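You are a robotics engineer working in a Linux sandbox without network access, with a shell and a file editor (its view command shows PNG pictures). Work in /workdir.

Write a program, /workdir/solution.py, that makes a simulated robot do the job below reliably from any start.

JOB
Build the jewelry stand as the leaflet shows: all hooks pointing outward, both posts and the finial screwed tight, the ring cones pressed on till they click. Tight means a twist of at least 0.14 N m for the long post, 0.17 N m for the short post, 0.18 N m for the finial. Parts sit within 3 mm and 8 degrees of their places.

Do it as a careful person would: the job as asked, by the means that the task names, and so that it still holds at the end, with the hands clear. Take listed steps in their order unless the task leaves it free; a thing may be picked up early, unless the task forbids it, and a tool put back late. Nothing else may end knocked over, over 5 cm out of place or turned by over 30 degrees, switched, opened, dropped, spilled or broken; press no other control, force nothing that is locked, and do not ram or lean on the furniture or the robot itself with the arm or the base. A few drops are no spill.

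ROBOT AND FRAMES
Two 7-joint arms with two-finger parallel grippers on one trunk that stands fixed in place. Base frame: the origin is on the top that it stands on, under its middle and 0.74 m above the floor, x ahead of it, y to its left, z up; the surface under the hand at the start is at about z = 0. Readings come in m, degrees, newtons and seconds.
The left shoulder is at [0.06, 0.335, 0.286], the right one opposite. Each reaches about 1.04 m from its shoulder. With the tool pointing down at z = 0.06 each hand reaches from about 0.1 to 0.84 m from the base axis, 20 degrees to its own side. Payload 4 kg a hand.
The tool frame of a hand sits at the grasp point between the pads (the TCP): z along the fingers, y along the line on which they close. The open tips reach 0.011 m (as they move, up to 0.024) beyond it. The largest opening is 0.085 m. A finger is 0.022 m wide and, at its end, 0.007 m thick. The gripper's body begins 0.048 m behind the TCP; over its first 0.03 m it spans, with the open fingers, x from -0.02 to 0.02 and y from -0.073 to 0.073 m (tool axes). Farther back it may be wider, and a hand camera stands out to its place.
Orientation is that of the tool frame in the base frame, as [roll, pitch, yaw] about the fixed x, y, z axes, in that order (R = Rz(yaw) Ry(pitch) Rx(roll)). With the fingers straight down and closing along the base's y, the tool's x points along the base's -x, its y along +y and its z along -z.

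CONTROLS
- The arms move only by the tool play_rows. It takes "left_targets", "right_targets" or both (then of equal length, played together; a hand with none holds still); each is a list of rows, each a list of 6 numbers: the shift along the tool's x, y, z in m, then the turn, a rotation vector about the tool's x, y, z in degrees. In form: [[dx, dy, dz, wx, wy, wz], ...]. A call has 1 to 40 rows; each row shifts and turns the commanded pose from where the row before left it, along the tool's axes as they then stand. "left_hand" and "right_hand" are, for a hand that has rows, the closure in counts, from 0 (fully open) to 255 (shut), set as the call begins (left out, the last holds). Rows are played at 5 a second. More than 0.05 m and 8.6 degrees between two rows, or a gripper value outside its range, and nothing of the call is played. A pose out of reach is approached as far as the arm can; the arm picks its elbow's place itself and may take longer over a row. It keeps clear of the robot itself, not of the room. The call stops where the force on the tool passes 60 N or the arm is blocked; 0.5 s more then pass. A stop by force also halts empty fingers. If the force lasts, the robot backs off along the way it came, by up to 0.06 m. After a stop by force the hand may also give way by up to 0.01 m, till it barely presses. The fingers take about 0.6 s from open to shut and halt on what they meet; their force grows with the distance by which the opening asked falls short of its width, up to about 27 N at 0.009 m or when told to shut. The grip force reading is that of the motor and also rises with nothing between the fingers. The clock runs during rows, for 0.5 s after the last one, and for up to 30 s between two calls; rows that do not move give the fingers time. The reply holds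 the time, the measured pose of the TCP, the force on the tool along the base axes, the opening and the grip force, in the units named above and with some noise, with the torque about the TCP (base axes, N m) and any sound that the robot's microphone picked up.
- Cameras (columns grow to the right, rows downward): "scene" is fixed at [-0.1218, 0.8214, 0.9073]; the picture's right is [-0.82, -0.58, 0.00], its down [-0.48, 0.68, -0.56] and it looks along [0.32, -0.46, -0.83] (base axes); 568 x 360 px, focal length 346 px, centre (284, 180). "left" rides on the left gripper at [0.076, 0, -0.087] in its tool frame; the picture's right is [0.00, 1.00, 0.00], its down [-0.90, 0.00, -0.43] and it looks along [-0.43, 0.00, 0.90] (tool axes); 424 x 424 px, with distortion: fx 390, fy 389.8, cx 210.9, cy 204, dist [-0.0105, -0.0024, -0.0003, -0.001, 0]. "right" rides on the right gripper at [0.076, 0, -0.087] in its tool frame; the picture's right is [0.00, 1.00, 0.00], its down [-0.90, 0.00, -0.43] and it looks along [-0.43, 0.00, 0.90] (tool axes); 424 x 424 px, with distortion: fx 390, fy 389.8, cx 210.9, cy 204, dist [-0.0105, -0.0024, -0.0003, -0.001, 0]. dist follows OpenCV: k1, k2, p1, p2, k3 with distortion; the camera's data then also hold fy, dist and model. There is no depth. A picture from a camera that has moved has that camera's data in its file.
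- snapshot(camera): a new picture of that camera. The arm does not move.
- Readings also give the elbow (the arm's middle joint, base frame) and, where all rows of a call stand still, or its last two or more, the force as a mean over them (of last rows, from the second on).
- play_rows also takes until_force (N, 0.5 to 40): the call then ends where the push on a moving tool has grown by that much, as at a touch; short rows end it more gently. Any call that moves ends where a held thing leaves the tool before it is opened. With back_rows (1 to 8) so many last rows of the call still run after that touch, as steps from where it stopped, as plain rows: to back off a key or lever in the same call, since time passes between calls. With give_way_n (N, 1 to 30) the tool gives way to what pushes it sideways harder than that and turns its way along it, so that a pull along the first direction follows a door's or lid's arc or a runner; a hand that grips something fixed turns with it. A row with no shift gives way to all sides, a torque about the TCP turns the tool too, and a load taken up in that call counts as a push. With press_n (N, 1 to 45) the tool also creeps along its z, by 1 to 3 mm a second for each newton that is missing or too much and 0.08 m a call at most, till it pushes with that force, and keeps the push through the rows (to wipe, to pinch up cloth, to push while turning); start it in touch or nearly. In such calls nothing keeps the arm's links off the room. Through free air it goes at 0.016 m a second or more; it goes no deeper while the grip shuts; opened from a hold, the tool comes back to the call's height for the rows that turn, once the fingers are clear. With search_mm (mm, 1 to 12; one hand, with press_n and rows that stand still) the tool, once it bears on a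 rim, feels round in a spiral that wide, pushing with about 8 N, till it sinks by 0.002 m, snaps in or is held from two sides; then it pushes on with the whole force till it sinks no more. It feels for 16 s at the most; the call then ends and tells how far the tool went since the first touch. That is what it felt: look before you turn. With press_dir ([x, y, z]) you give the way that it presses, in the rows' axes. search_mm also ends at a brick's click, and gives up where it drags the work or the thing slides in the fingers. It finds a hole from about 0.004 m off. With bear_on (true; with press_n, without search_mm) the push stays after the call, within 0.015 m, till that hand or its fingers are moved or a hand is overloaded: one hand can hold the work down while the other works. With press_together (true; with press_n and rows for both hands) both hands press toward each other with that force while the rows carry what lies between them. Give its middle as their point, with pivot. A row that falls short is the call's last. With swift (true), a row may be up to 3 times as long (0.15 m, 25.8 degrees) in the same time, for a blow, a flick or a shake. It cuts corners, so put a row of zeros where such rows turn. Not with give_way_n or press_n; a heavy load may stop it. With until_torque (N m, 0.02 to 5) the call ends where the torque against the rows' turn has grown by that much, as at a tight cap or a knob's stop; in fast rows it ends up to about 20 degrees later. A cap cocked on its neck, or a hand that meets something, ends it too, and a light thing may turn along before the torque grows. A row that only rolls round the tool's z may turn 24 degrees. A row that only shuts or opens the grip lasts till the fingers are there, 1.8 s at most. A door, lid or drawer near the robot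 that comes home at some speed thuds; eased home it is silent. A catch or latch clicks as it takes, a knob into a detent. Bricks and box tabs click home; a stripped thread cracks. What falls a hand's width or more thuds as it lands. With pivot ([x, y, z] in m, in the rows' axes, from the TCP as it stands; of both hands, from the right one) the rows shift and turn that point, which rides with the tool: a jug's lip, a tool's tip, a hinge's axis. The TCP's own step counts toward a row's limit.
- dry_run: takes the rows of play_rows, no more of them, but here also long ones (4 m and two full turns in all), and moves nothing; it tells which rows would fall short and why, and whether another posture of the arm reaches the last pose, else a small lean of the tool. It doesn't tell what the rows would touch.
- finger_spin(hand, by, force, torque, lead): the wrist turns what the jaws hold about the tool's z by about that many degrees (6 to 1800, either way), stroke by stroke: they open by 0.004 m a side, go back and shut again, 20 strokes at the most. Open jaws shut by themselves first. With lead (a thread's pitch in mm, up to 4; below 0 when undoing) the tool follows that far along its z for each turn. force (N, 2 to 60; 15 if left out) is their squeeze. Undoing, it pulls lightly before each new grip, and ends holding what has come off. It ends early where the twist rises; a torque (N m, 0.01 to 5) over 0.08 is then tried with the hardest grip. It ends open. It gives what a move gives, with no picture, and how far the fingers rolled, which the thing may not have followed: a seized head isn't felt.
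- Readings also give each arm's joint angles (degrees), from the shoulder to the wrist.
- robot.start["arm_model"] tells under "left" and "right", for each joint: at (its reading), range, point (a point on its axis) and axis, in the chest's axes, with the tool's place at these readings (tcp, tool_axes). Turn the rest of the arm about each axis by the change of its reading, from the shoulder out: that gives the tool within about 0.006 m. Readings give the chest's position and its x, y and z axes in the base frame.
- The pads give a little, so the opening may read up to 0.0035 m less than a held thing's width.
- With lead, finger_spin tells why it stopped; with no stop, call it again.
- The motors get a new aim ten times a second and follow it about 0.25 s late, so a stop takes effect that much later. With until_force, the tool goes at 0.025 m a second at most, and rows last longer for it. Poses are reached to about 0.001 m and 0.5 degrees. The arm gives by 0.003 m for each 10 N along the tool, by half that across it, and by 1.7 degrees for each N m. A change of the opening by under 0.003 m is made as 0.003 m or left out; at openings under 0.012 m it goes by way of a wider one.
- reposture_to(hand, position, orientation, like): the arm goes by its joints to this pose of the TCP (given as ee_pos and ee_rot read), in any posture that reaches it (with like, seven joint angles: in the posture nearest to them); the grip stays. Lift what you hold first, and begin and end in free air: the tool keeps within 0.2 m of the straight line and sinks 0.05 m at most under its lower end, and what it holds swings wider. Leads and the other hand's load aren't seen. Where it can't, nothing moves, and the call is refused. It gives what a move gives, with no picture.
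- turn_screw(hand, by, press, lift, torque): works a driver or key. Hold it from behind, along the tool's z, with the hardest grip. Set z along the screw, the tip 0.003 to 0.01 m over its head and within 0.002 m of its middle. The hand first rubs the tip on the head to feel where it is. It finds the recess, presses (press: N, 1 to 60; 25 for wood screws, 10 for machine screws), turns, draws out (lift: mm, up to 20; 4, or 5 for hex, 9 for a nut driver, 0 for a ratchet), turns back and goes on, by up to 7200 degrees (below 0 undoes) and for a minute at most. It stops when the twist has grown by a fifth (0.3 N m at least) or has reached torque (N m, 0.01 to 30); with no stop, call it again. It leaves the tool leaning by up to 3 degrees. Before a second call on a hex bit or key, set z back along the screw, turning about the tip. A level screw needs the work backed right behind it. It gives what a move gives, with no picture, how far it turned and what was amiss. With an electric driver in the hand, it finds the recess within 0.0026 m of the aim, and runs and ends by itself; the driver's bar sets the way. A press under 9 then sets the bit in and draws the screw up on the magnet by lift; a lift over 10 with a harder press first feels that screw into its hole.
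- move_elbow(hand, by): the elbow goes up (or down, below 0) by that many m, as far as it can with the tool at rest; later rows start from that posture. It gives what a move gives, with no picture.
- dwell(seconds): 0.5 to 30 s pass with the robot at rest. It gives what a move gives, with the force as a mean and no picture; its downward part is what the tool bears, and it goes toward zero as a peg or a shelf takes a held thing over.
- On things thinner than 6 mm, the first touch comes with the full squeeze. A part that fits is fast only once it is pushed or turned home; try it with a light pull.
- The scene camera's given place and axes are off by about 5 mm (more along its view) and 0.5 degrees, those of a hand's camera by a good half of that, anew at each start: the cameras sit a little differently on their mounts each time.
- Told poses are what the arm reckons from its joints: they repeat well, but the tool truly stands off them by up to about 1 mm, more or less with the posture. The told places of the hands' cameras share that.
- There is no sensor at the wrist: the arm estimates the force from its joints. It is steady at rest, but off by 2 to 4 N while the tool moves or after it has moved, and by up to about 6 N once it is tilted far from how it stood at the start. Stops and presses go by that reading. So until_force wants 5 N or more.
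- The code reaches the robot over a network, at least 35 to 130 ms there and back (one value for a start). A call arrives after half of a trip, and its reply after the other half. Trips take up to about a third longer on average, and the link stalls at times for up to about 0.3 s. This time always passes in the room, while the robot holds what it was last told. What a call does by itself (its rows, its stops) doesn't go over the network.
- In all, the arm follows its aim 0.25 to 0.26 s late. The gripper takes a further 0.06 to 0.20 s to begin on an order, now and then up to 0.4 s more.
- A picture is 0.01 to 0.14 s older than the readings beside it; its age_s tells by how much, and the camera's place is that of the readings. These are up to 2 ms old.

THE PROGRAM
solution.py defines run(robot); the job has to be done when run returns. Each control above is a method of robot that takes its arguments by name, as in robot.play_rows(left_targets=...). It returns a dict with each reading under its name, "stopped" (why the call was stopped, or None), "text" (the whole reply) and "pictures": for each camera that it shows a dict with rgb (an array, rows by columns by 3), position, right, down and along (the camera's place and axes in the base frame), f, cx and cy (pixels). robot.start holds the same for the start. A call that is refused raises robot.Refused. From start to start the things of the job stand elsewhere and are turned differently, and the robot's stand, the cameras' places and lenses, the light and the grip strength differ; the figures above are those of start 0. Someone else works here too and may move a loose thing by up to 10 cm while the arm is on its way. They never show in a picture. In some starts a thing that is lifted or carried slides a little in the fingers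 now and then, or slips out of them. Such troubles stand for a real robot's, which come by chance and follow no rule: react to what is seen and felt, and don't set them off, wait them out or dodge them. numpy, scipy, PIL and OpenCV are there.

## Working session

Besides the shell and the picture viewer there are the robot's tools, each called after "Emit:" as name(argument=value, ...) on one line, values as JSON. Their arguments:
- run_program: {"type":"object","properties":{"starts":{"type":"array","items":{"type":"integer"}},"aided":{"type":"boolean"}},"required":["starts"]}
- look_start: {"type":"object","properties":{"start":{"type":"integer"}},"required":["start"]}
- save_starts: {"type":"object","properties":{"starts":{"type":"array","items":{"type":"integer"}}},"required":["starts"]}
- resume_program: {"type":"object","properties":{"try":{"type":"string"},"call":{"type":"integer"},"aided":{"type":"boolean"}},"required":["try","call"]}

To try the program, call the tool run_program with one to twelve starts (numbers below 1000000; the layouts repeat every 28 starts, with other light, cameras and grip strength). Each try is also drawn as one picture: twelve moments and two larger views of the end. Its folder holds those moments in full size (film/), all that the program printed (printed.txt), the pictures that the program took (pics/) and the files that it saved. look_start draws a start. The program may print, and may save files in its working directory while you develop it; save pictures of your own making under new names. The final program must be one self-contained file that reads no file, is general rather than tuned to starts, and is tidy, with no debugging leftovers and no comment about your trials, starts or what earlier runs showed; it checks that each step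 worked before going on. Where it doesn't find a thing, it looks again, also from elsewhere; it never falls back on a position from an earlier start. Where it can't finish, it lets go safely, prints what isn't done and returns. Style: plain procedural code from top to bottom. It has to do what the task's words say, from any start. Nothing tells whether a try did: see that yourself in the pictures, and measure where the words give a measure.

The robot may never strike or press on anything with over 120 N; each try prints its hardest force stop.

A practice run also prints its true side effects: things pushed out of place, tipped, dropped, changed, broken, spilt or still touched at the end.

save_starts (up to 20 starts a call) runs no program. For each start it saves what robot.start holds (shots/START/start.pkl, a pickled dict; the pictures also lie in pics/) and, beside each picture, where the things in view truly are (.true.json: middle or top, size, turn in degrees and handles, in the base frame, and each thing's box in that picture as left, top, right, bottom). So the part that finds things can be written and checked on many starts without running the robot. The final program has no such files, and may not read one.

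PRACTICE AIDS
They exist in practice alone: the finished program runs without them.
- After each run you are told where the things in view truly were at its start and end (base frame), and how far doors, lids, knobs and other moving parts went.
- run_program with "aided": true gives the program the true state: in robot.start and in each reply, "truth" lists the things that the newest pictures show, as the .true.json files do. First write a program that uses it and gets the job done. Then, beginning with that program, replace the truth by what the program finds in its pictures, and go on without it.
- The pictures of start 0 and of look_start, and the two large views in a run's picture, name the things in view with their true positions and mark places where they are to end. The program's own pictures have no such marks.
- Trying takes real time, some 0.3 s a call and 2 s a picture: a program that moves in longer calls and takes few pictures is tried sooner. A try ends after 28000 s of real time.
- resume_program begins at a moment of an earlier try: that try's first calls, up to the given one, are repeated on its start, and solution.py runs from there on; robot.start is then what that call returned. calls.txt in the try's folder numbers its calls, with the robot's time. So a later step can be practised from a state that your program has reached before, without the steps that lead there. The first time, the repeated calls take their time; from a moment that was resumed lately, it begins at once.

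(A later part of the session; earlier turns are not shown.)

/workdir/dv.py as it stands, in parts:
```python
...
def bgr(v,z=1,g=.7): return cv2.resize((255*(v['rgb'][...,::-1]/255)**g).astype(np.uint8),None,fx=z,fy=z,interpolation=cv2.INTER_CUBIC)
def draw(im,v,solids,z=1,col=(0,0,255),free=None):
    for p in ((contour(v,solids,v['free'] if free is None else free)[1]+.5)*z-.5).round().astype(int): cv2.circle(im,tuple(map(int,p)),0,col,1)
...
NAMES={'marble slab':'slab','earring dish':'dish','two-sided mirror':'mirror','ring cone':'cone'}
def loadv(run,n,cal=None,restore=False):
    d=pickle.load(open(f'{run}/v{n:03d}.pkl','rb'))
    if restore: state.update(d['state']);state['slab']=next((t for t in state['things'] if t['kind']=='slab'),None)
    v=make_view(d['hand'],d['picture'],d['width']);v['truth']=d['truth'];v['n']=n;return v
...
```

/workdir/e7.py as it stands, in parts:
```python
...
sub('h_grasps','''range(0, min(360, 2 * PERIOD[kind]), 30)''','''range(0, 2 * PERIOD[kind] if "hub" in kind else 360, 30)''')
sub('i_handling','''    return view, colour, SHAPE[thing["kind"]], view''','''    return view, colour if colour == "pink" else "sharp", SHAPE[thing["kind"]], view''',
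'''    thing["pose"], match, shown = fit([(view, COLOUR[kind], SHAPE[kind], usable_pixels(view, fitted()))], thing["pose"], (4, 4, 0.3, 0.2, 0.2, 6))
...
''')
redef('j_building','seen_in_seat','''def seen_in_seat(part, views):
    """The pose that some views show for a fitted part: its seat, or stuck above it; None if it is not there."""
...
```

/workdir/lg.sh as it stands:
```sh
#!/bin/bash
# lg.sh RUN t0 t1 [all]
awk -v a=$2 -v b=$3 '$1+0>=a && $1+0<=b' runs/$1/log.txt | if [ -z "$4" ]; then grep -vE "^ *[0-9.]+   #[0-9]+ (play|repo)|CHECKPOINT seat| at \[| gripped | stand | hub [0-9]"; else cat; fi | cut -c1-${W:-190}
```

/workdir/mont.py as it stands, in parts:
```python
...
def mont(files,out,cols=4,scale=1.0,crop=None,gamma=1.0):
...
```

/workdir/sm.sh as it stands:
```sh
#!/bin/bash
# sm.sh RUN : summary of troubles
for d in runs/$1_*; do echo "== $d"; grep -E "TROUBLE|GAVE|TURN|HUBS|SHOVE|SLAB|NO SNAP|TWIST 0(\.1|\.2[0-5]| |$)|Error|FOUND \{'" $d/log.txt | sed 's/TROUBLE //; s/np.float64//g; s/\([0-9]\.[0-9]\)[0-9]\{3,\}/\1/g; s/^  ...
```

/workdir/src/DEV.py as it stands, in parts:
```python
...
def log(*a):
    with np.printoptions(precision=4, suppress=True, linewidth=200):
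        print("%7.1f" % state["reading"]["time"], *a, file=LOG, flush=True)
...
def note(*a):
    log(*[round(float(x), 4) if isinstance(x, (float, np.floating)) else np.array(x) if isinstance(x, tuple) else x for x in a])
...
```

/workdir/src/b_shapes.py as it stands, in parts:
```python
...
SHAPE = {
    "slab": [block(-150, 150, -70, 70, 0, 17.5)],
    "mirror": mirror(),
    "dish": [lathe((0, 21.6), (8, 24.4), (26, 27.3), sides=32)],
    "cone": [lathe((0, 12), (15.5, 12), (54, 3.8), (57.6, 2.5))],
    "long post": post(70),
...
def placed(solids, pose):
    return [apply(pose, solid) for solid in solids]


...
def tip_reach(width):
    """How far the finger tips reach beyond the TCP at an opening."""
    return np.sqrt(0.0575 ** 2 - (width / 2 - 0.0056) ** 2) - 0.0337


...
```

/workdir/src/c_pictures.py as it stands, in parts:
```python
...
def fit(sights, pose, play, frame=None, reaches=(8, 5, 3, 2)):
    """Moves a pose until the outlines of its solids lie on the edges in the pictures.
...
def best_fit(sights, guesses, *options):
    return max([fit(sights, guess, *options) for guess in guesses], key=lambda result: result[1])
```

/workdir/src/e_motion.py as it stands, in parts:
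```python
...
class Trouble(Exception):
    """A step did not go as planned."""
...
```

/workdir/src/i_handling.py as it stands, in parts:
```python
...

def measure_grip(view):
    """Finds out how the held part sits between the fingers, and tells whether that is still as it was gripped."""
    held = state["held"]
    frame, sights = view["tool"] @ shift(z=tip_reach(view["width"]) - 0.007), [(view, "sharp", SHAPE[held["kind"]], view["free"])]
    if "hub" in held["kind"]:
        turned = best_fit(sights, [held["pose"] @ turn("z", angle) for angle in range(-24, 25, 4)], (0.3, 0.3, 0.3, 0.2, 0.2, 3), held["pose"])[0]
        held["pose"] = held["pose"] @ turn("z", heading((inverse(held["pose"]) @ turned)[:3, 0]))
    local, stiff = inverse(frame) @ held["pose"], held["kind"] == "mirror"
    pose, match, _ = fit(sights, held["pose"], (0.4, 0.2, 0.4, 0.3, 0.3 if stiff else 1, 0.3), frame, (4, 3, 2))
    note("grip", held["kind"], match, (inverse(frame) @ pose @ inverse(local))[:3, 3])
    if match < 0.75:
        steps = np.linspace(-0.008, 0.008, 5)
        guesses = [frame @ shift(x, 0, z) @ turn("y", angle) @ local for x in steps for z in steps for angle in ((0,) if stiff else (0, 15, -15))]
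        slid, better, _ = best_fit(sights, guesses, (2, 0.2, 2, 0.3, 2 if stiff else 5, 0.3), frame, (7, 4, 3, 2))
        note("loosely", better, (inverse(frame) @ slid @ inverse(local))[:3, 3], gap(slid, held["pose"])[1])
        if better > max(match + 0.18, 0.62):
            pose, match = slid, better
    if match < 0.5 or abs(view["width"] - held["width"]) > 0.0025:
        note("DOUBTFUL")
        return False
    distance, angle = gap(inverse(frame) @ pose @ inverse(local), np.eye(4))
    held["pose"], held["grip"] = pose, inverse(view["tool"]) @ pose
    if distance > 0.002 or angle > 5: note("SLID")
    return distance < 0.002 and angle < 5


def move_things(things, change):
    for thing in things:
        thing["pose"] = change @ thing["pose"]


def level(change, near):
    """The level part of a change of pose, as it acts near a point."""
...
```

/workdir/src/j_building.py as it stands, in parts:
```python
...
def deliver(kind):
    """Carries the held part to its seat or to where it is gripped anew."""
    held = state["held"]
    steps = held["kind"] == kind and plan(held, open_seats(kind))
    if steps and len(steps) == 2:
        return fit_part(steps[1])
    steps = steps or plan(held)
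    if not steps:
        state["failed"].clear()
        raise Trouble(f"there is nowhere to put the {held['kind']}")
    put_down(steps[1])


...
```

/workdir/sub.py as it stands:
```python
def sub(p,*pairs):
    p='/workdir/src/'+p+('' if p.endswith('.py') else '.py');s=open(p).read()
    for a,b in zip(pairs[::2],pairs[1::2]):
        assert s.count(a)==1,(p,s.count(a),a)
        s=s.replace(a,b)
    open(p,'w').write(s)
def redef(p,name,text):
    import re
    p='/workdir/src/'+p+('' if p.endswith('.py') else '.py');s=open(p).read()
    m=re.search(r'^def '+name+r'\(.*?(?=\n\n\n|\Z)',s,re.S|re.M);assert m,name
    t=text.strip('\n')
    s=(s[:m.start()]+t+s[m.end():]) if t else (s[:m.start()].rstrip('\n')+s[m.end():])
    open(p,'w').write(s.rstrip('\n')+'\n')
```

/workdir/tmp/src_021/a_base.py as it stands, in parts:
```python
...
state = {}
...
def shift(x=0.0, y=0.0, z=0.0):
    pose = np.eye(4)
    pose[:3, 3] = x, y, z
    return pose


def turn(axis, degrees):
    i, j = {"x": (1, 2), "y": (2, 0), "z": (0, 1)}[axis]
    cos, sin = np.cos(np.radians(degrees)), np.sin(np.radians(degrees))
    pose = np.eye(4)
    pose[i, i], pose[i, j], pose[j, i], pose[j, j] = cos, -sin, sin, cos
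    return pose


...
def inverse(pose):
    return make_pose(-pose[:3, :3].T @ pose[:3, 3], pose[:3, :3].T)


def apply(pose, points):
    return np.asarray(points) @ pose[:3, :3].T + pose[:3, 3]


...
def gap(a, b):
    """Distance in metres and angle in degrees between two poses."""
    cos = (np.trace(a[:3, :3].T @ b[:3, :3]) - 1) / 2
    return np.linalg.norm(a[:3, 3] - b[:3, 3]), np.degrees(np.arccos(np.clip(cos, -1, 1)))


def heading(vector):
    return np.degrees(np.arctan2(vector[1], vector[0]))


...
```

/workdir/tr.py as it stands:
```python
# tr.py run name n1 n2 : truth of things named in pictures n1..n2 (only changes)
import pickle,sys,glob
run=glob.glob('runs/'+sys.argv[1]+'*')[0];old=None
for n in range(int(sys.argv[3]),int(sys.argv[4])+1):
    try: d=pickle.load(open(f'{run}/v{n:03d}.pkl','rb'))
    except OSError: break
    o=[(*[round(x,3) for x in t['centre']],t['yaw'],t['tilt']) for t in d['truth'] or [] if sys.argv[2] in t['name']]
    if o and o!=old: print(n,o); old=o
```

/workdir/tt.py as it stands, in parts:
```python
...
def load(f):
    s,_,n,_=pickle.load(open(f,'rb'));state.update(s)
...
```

```bash
cd /workdir && ./sm.sh 024; W=160 ./lg.sh 024_start2 195 240 | uniq -f1 | head -24; python - <<'EOF'
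import re
for s in (2,4):
    L=open(f'/workdir/runs/024_start{s}/log.txt').read().split('\n')
    print(s,[l[:120] for l in L if 'grip cone' in l or 'loosely' in l or 'DOUBT' in l][-6:])
EOF
```

```text
== runs/024_start2
236 cone sits badly in fingers | 236 there is nowhere to put cone | 236 GAVE UP no way was found to fit cone | 

== runs/024_start22
154 dish sits badly in fingers | 692 long hook slipped out of fingers | 947 there was no way to fit a long hook | 958 long hook does not look as expected | 961 there was no way to fit a long hook | 1025 a long hook was missing | 1040 there was no way to fit a long hook | 1120 right arm finds no clear way | 1537 short hook slipped out of fingers | 1584 TURN 4.8 | 1883 HUBS [(-0.4), (0.3)] | 

== runs/024_start3
827 there is no room to grip long hook | 928 long hook does not look as expected | 932 there was no way to fit a long hook | 991 a long hook was missing | 1067 TURN 11.3 | 1487 there was no way to fit a short hook | 1493 there is no room to grip short hook | 1592 TURN 1.6 | 1780 finial does not go into its seat | 1940 finial sits badly in fingers | 2174 HUBS [(3.4), (-0.8)] | 

== runs/024_start4
401 cone sits badly in fingers | 401 there is nowhere to put cone | 401 GAVE UP no way was found to fit cone | 

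== runs/024_start7
991 TURN 3.6 | 1447 TURN 5.2 | 1744 HUBS [(-1.0), (3.4)] | 

== runs/024_start9
267 right arm finds no clear way | 618 long hook is not where it was | 871 long hook does not look as expected | 933 TURN 2.8 | 1261 short hook does not look as expected | 1282 short hook sits badly in fingers | 1678 TURN 4.2 | 1960 HUBS [(3.6), (-1.3)] | 

  195.1   REFUSED reposture_to [ 0.388 -0.494  0.429] [-26.   0.  -0.  85.  -0.  85.  13.] from [-29.  20.  -4.  91. -75.  -5.  15.] reposture_to was refused: i
  195.1   REFUSED reposture_to [ 0.65  -0.483  0.468] [-28.  10.  -2.  88. -37.  40.  14.] from [-29.  20.  -4.  91. -75.  -5.  15.] reposture_to was refused: i
  211.0   #99 picture 28 right
  211.0 grip cone 0.9384 [-0.0003  0.0001  0.0004]
  219.1 CHECKPOINT cone 103
  219.1 PLAN cone [('r', [10], 0, 3, [0.42, -0.04]), ('r', [10], 0, 159, [0.32, -0.24])]
  227.1   #109 picture 29 right
  227.1 spot cone 0.9153 1.0 [ 0.4196 -0.041   0.    ]
  234.6 CHECKPOINT cone 113
  236.9   #115 picture 30 right
  236.9 grip cone 0.4504 [-0.0004 -0.      0.    ]
  236.9 loosely 0.8595 [ 0.0012 -0.0003 -0.0023] 6.8036
  236.9 SLID
  236.9 TROUBLE the cone sits badly in the fingers
  236.9 CHECKPOINT cone 115
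  236.9 TROUBLE there is nowhere to put the cone
  236.9 CHECKPOINT cone 115
  236.9 TROUBLE there is nowhere to put the cone
  236.9 CHECKPOINT cone 115
  236.9 TROUBLE there is nowhere to put the cone
  236.9 CHECKPOINT cone 115
  236.9 TROUBLE there is nowhere to put the cone
  236.9 CHECKPOINT cone 115
  236.9 TROUBLE there is nowhere to put the cone
2 ['  211.0 grip cone 0.9384 [-0.0003  0.0001  0.0004]', '  236.9 grip cone 0.4504 [-0.0004 -0.      0.    ]', '  236.9 loosely 0.8595 [ 0.0012 -0.0003 -0.0023] 6.8036']
4 ['  303.2 grip cone 0.8889 [-0.0001 -0.     -0.0005]', '  370.5 grip cone 0.2153 [0.0006 0.0001 0.0003]', '  370.5 loosely 0.3108 [-0.004  -0.0001  0.0092] 13.1637', '  370.5 DOUBTFUL', '  401.5 grip cone 0.594 [-0.     -0.0002 -0.0002]', '  401.5 loosely 0.9385 [ 0.0015 -0.0003 -0.0026] 1.159']
```

```bash
cd /workdir && cat > t30.py <<'EOF'
exec(open('tt.py').read())
ims=[]
for a in sys.argv[1:]:
    run,n=a.split(':'); v=loadv('runs/'+run,int(n),restore=True); h=state['held']; h['pose']=v['tool']@h['grip']
    print(a,h['kind'],'w',v['width'],'nominal middle',apply(h['pose'],(np.vstack(SHAPE[h['kind']]).min(0)+np.vstack(SHAPE[h['kind']]).max(0))/2).round(4),[(t['centre'],t['tilt']) for t in v['truth'] or [] if h['kind'].split()[-1] in t['name'] and np.linalg.norm(np.array(t['centre'])-h['pose'][:3,3])<0.06])
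    im=bgr(v,3); draw(im,v,placed(SHAPE[h['kind']],h['pose']),3,(0,0,255)); measure_grip(v); draw(im,v,placed(SHAPE[h['kind']],h['pose']),3,(0,255,0))
    ims.append(im[450:1050,420:860].copy())
mont(ims,'tmp/a.png',cols=4)
EOF
grep -B1 -E "grip cone" runs/024_start4/log.txt | grep -E "picture|grip" | tail -4; grep -B4 "370.5 grip\|401.5 grip" runs/024_start4/log.txt | grep picture
```

```text
  303.2 grip cone 0.8889 [-0.0001 -0.     -0.0005]
  370.5   #167 picture 36 left
  370.5 grip cone 0.2153 [0.0006 0.0001 0.0003]
  401.5 grip cone 0.594 [-0.     -0.0002 -0.0002]
  370.5   #167 picture 36 left
  401.5   #182 picture 38 right
```

```bash
cd /workdir && V=1 python t30.py 024_start2:30 024_start4:38 024_start4:36 024_start2:28
```

```text
024_start2:30 cone w 0.0236 nominal middle [ 0.3231 -0.2388  0.1061] [([0.323, -0.237, 0.107], 3)]
grip cone 0.45038167938931295 [-0.0004 -0.      0.    ]
loosely 0.859504132231405 [ 0.0012 -0.0003 -0.0023] 6.803624469786051
SLID
024_start4:38 cone w 0.0237 nominal middle [0.2904 0.1245 0.1064] [([0.289, 0.126, 0.107], 1)]
grip cone 0.5939849624060151 [-0.     -0.0002 -0.0002]
loosely 0.9384615384615385 [ 0.0015 -0.0003 -0.0026] 1.1589754166958428
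SLID
024_start4:36 cone w 0.0231 nominal middle [0.1598 0.1597 0.0882] [([0.156, 0.159, 0.087], 12)]
grip cone 0.2152777777777778 [0.0006 0.0001 0.0003]
loosely 0.3108108108108108 [-0.004  -0.0001  0.0092] 13.163651661767926
DOUBTFUL
024_start2:28 cone w 0.0236 nominal middle [ 0.4198 -0.0398  0.0882] [([0.42, -0.04, 0.088], 1)]
grip cone 0.9383561643835616 [-0.0003  0.0001  0.0004]
```

View /workdir/tmp/a.png

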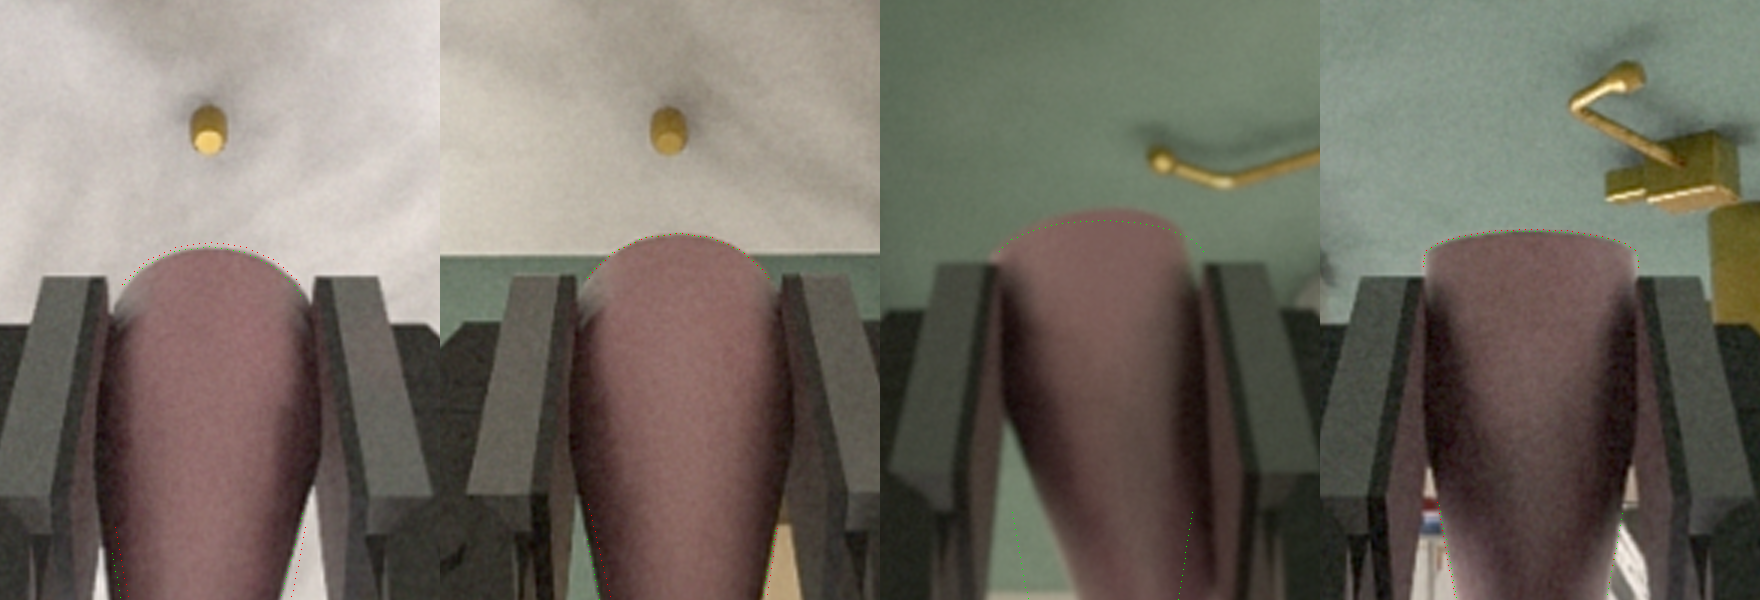

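```bash
cd /workdir && cat > t31.py <<'EOF'
exec(open('tt.py').read())
import copy
def mg2(view):
    held = state["held"]
    frame, sights = view["tool"] @ shift(z=tip_reach(view["width"]) - 0.007), [(view, "sharp", SHAPE[held["kind"]], view["free"])]
    if "hub" in held["kind"]:
        turned = best_fit(sights, [held["pose"] @ turn("z", angle) for angle in range(-24, 25, 4)], (0.3, 0.3, 0.3, 0.2, 0.2, 3), held["pose"])[0]
        held["pose"] = held["pose"] @ turn("z", heading((inverse(held["pose"]) @ turned)[:3, 0]))
    local, give = inverse(frame) @ held["pose"], 0.3 if held["kind"] == "mirror" else 1

    def slide(pose):
        return gap(inverse(frame) @ pose @ inverse(local), np.eye(4))

    def merit(result):
        return result[1] - min(0.25, np.dot(slide(result[0]), [50, 0.012]))

    fits = [fit(sights, held["pose"], (0.4, 0.2, 0.4, 0.3, give, 0.3), frame, (4, 3, 2)),
            fit(sights, held["pose"], (0.6, 0.3, 0.6, give, 2 * give, give), frame, (8, 6, 4, 3, 2))]
    if max(fits, key=merit)[1] < 0.75:
        steps = np.linspace(-0.008, 0.008, 5)
        guesses = [frame @ shift(x, 0, z) @ turn("y", angle * give) @ local for x in steps for z in steps for angle in (0, 15, -15)]
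        slid = [fit(sights, guess, (1.5, 0.3, 1.5, give, 4 * give, give), frame, (7, 4, 3, 2)) for guess in guesses]
        fits += [result for result in slid if result[1] > 0.62]
    pose, match, _ = max(fits, key=merit)
    state['m']=match
    if match < 0.5 or abs(view["width"] - held["width"]) > 0.0025:
        return False
    distance, angle = slide(pose)
    held["pose"], held["grip"] = pose, inverse(view["tool"]) @ pose
    return distance < 0.0025 and angle < 6
def mid(h):
    P=np.vstack(SHAPE[h['kind']]); lo,hi=P.min(0),P.max(0)
    if h['kind']=='mirror': lo[2]=0
    if 'post' in h['kind']: pass
    return apply(h['pose'],(lo+hi)/2)
E={}
for run in sum([sorted(glob.glob('runs/'+a+'*')) for a in sys.argv[1:]],[]):
    for f in sorted(glob.glob(run+'/v*.pkl'))[15:150]:
        n=int(f[-7:-4]); d=pickle.load(open(f,'rb')); h=d['state']['held']
        if not h or not d['truth']: continue
        v=loadv(run,n,restore=True); h=state['held']; h['pose']=v['tool']@h['grip']; h0=dict(h)
        tr=[t for t in d['truth'] if NAMES.get(t['name'],t['name'])==h['kind'] and np.linalg.norm(np.array(t['centre'])-mid(h))<0.03]
        if not tr: continue
        c=np.array(tr[0]['centre']); e0=mid(h)-c
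        ok1=measure_grip(v); e1=mid(h)-c; h.update(h0)
        ok2=mg2(v); e2=mid(h)-c
        E.setdefault(h['kind'],[]).append([np.linalg.norm(e[:2]) for e in (e0,e1,e2)])
        if not ok1 or not ok2 or np.linalg.norm(e2[:2])>0.0022:
            print(run[5:],n,h['kind'],'tilt',tr[0]['tilt'],'fits' if h['grasp']['fits'] else '','nom %.1f old %.1f %s new %.1f %s m%.2f'%(1000*np.linalg.norm(e0),1000*np.linalg.norm(e1),bool(ok1),1000*np.linalg.norm(e2),bool(ok2),state['m']))
for k,e in E.items(): print(k,len(e),(1000*np.median(e,0)).round(2),(1000*np.percentile(e,90,0)).round(2))
EOF
time python t31.py 024 023_start0 023_start1
```

```text
024_start2 30 cone tilt 3 fits nom 2.0 old 3.8 False new 1.7 True m0.82
024_start22 25 dish tilt 3 fits nom 3.5 old 6.4 False new 3.7 True m0.64
024_start22 26 dish tilt 4  nom 7.0 old 7.2 True new 7.2 True m0.72
024_start22 98 long hook tilt 66  nom 4.0 old 3.7 False new 4.5 False m0.67
024_start4 20 mirror tilt 1 fits nom 6.3 old 2.4 False new 2.1 False m0.97
024_start4 36 cone tilt 12  nom 4.1 old 4.1 False new 4.1 False m0.26
024_start4 38 cone tilt 1 fits nom 2.2 old 2.2 False new 2.2 True m0.94
024_start7 38 cone tilt 9  nom 3.5 old 3.5 False new 3.5 False m0.15
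024_start9 24 dish tilt 1 fits nom 3.1 old 2.3 True new 2.3 True m0.79
024_start9 27 cone tilt 1  nom 1.5 old 2.6 False new 1.4 True m0.91
024_start9 37 cone tilt 10  nom 5.0 old 5.0 False new 5.0 False m0.28
024_start9 93 short hook tilt 3 fits nom 2.2 old 2.2 False new 2.2 False m0.49
024_start9 94 short hook tilt 88  nom 1.8 old 5.6 False new 1.9 True m0.69
024_start9 96 short hook tilt 2 fits nom 0.7 old 0.7 False new 0.7 False m0.43
024_start9 114 short hook tilt 1 fits nom 1.4 old 1.3 False new 1.0 True m0.74
024_start9 117 short hook tilt 0 fits nom 1.7 old 2.8 False new 1.1 True m0.67
023_start1 34 cone tilt 8  nom 4.7 old 4.7 False new 4.7 False m0.33
mirror 8 [0.87 0.9  0.9 ] [1.58 2.08 1.92]
dish 10 [0.91 1.29 1.18] [3.16 3.82 2.68]
cone 45 [1.11 0.98 1.15] [2.33 3.07 2.16]
long post 2 [0.82 0.98 0.98] [0.91 1.24 1.24]
six-way hub 6 [0.98 0.69 0.69] [1.88 1.37 1.4 ]
long hook 56 [0.69 0.72 0.69] [1.3  1.24 1.25]
four-way hub 6 [0.8  0.69 0.69] [1.85 1.36 1.33]
short hook 42 [0.8  0.84 0.84] [1.47 1.34 1.26]
short post 2 [0.6  0.74 0.74] [0.68 0.84 0.84]
real	1m9.643s
user	1m9.038s
sys	0m0.624s
```

```bash
cd /workdir && python - <<'EOF'
from sub import *
redef('i_handling','measure_grip','''
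def measure_grip(view):
    """Finds out how the held part sits between the fingers, and tells whether that is still as it was gripped."""
    held = state["held"]
    frame, sights = view["tool"] @ shift(z=tip_reach(view["width"]) - 0.007), [(view, "sharp", SHAPE[held["kind"]], view["free"])]
    if "hub" in held["kind"]:
        turned = best_fit(sights, [held["pose"] @ turn("z", angle) for angle in range(-24, 25, 4)], (0.3, 0.3, 0.3, 0.2, 0.2, 3), held["pose"])[0]
        held["pose"] = held["pose"] @ turn("z", heading((inverse(held["pose"]) @ turned)[:3, 0]))
    local, give = inverse(frame) @ held["pose"], 0.3 if held["kind"] == "mirror" else 1

    def slide(pose):
        return gap(inverse(frame) @ pose @ inverse(local), np.eye(4))

    def merit(result):
        return result[1] - min(0.25, np.dot(slide(result[0]), [50, 0.012]))

    fits = [fit(sights, held["pose"], (0.4, 0.2, 0.4, 0.3, give, 0.3), frame, (4, 3, 2)),
            fit(sights, held["pose"], (0.6, 0.3, 0.6, give, 2 * give, give), frame, (8, 6, 4, 3, 2))]
    if max(fits, key=merit)[1] < 0.75:
        steps = np.linspace(-0.008, 0.008, 5)
        guesses = [frame @ shift(x, 0, z) @ turn("y", angle * give) @ local for x in steps for z in steps for angle in (0, 15, -15)]
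        slid = [fit(sights, guess, (1.5, 0.3, 1.5, give, 4 * give, give), frame, (7, 4, 3, 2)) for guess in guesses]
        fits += [result for result in slid if result[1] > 0.62]
    pose, match, _ = max(fits, key=merit)
    note("grip", held["kind"], match, (inverse(frame) @ pose @ inverse(local))[:3, 3], slide(pose)[1])
    if match < 0.5 or abs(view["width"] - held["width"]) > 0.0025:
        note("DOUBTFUL")
        return False
    distance, angle = slide(pose)
    held["pose"], held["grip"] = pose, inverse(view["tool"]) @ pose
    return distance < 0.0025 and angle < 6
''')
sub('j_building','''        state["failed"].clear()
        raise Trouble(f"there is nowhere to put the {held['kind']}")''','''        state["failed"].clear()
        held["grip"] = inverse(held["grasp"]["tool"])
        raise Trouble(f"there is nowhere to put the {held['kind']}")''')
EOF
python tr.py 024_start3 slab 20 160 | tr '\n' ' '; echo; W=175 ./lg.sh 024_start3 1700 1945 all | grep -vE "CHECKP|REFUSED" | sed "s/'stops so far: [0-9]*',*//" | head -70
```

```text
20 [(0.356, 0.068, 0.016, 4.0, 0)] 103 [(0.355, 0.068, 0.016, 4.0, 0)] 136 [(0.355, 0.067, 0.016, 4.0, 0)] 138 [(0.355, 0.058, 0.016, 4.0, 0)] 141 [(0.354, 0.057, 0.016, 4.0, 0)] 146 [(0.352, 0.052, 0.016, 4.0, 0)] 
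 1701.5   #701 play_r r  [0.4802, -0.2997, 0.0868] F [-0.8, 0.5, -1.6] w 0.0264  
 1704.6   #702 repost r  [0.357, 0.0681, 0.2663] F [0.2, -0.1, -0.2] w 0.0264 1.0 
 1704.6   #703 picture 135 right
 1704.6 hub 0.6891 0.8153 [0.0001 0.0007 0.    ] -0.3255
 1704.6 stand 0.8093 0.6951 [0.0001 0.0004 0.0001] -0.0955
 1704.6 hub 0.6829 0.8156 [-0.0001 -0.0004  0.0001] 0.0887
 1704.6 grip finial 0.8485 [-0.0005 -0.     -0.0003]
 1706.6   #704 play_r r  [0.3578, 0.0676, 0.2316] F [-1.2, -0.2, -0.7] w 0.0264  
 1708.0   #705 play_r r {'uforce': 8} [0.3576, 0.0688, 0.2219] F [-1.7, 0.3, -0.5] w 0.0264  
 1710.5   #706 play_r r {'uforce': 7} [0.3574, 0.0693, 0.2187] F [-1.3, -0.3, 0.3] w 0.0264  ['stopped in row 9 (right hand): FORCE; ']
 1710.5 at [-0.0001  0.0007  0.0129]
 1710.5 at [-0.0001  0.0007  0.0129]
 1727.7   #707 play_r r {'press_n': 8, 'search_mm': 3} [0.3555, 0.0686, 0.2143] F [-1.9, -3.2, 7.5] w 0.0264  ['the right tool went since the first touch: [-0.0019, -0.0006, -
 1727.7 at [-0.0019 -0.0001  0.0085]
 1727.7 at [-0.0019 -0.0001  0.0085]
 1733.7   #708 play_r r {'press_n': 8, 'search_mm': 3} [0.3556, 0.068, 0.2141] F [-0.9, 0.1, -0.2] w 0.0264  ['the right tool went since the first touch: [-0.0001, -0.0006, 0.
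 1733.7 at [-0.0018 -0.0004  0.0083]
 1733.7 at [-0.0018 -0.0004  0.0083]
 1735.5   #709 play_r r  [0.3574, 0.0691, 0.2658] F [-1.6, 0.1, -1.1] w 0.0264  
 1735.5   #710 picture 136 right
 1735.5 hub 0.681 0.8018 [-0.0002 -0.001   0.0001] -0.018
 1735.5 stand 0.8308 0.6773 [-0.0005 -0.0006 -0.0001] -0.1183
 1735.5 hub 0.6746 0.8008 [0.0005 0.0005 0.    ] 0.1326
 1735.5 grip finial 0.8878 [ 0.0001 -0.     -0.0001]
 1737.4   #711 play_r r  [0.3573, 0.0673, 0.2317] F [-1.6, 0.2, -0.9] w 0.0264  
 1738.8   #712 play_r r {'uforce': 8} [0.3563, 0.0678, 0.2215] F [-1.2, 0.6, -0.7] w 0.0264  
 1741.0   #713 play_r r {'uforce': 7} [0.358, 0.0679, 0.2189] F [-1.8, -0.2, 0.5] w 0.0264  ['stopped in row 8 (right hand): FORCE; ']
 1741.0 at [ 0.0008 -0.0001  0.0131]
 1741.0 at [ 0.0008 -0.0001  0.0131]
 1758.3   #714 play_r r {'press_n': 8, 'search_mm': 5} [0.353, 0.0713, 0.2187] F [-3.4, -4.4, 7.6] w 0.0264  ['the right tool went since the first touch: [-0.0051, 0.0035, -0.
 1758.3 at [-0.004   0.0032  0.0129]
 1758.3 at [-0.004   0.0032  0.0129]
 1759.9   #715 play_r r  [0.357, 0.0681, 0.2616] F [-2.0, -0.5, -1.4] w 0.0264  
 1759.9   #716 picture 137 right
 1759.9 hub 0.7143 0.798 [-0.0001  0.0001  0.0001] 0.1835
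 1759.9 stand 0.8081 0.6812 [-0.     -0.      0.0001] 0.0903
 1759.9 hub 0.7027 0.7978 [0.0001 0.0001 0.0001] -0.2873
 1759.9 grip finial 0.87 [-0.0001  0.     -0.0001]
 1761.8   #717 play_r r  [0.3565, 0.0681, 0.2299] F [-0.2, -0.9, -1.3] w 0.0264  
 1763.1   #718 play_r r {'uforce': 8} [0.3584, 0.0683, 0.2229] F [-0.6, -1.3, -0.3] w 0.0264  
 1765.5   #719 play_r r {'uforce': 7} [0.3569, 0.0684, 0.2181] F [-1.2, -1.9, 0.1] w 0.0264  ['stopped in row 9 (right hand): FORCE; ']
 1765.5 at [-0.0003  0.0002  0.0124]
 1765.5 at [-0.0003  0.0002  0.0124]
 1771.9   #720 play_r r {'press_n': 8, 'search_mm': 7} [0.3555, 0.0681, 0.214] F [-1.9, -2.6, 0.8] w 0.0264  ['the right tool went since the first touch: [-0.0013, -0.0002, -0
 1771.9 at [-0.0017 -0.0002  0.0083]
 1771.9 at [-0.0017 -0.0002  0.0083]
 1778.2   #721 play_r r {'press_n': 8, 'search_mm': 7} [0.3557, 0.0677, 0.2141] F [-1.2, 0.3, -0.8] w 0.0264  ['the right tool went since the first touch: [-0.0002, -0.0006, 0
 1778.2 at [-0.0013 -0.0002  0.0084]
 1778.2 at [-0.0013 -0.0002  0.0084]
 1780.0   #722 play_r r  [0.3566, 0.0679, 0.2661] F [-1.2, -0.9, -1.9] w 0.0269  
 1780.0 TROUBLE the finial does not go into its seat
 1781.4   #723 repost r  [0.4144, 0.0429, 0.2357] F [-0.7, -0.2, -1.2] w 0.0269 1.0 
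 1782.7   #724 repost r  [0.4514, 0.0094, 0.1905] F [-2.9, -0.1, -1.3] w 0.0269 1.0 
 1784.0   #725 repost r  [0.4641, -0.04, 0.1457] F [-1.0, 1.1, 0.6] w 0.0269 1.0 
 1785.5   #726 repost r  [0.4605, -0.0998, 0.0855] F [-2.6, -0.4, -0.7] w 0.0269 1.0 
 1785.5   #727 picture 138 right
 1785.5 grip finial 0.8431 [ 0.0007 -0.0001  0.0006]
 1788.8   #728 play_r r {'uforce': 8} [0.46, -0.0998, 0.0305] F [-0.2, 0.1, -0.8] w 0.0269  
 1790.9   #729 play_r r {'uforce': 6} [0.4607, -0.0996, 0.0284] F [-0.8, 0.3, 0.3] w 0.0269  ['stopped in row 5 (right hand): FORCE; ']
 1792.2   #730 play_r r {'hand': 146} [0.4607, -0.0996, 0.0283] F [-0.6, 0.4, 0.1] w 0.0364  
 1794.0   #731 play_r r  [0.4599, -0.0993, 0.0892] F [-1.4, 0.1, 0.5] w 0.0364  
 1794.0 PLAN finial [('r', [11], 0, 0, [0.46, -0.1]), ('r', [11], 0, 54, [0.36, 0.07])]
 1795.0   #732 repost r  [0.4599, -0.0994, 0.0863] F [-1.3, 0.1, 0.9] w 0.0364 1.0 
 1796.2   #733 play_r r {'hand': 0} [0.4599, -0.0994, 0.0862] F [-1.3, 0.1, 0.9] w 0.0852  
 1796.2   #734 picture 139 right
 1796.2 spot finial 0.8952 1.0 [ 0.4607 -0.0997  0.0002]
 1798.8   #735 play_r r {'hand': 146} [0.4604, -0.1004, 0.0556] F [-1.5, 0.3, 0.2] w 0.0364  
 1801.0   #736 play_r r {'uforce': 10} [0.461, -0.0995, 0.0261] F [-2.6, -0.3, -0.3] w 0.0364  
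 1802.3   #737 play_r r {'hand': 255} [0.4609, -0.0995, 0.0262] F [-2.6, -0.4, 0.0] w 0.0264  
 1802.3 gripped 0.0264 0.0266 [ 0.0003 -0.      0.    ]
```

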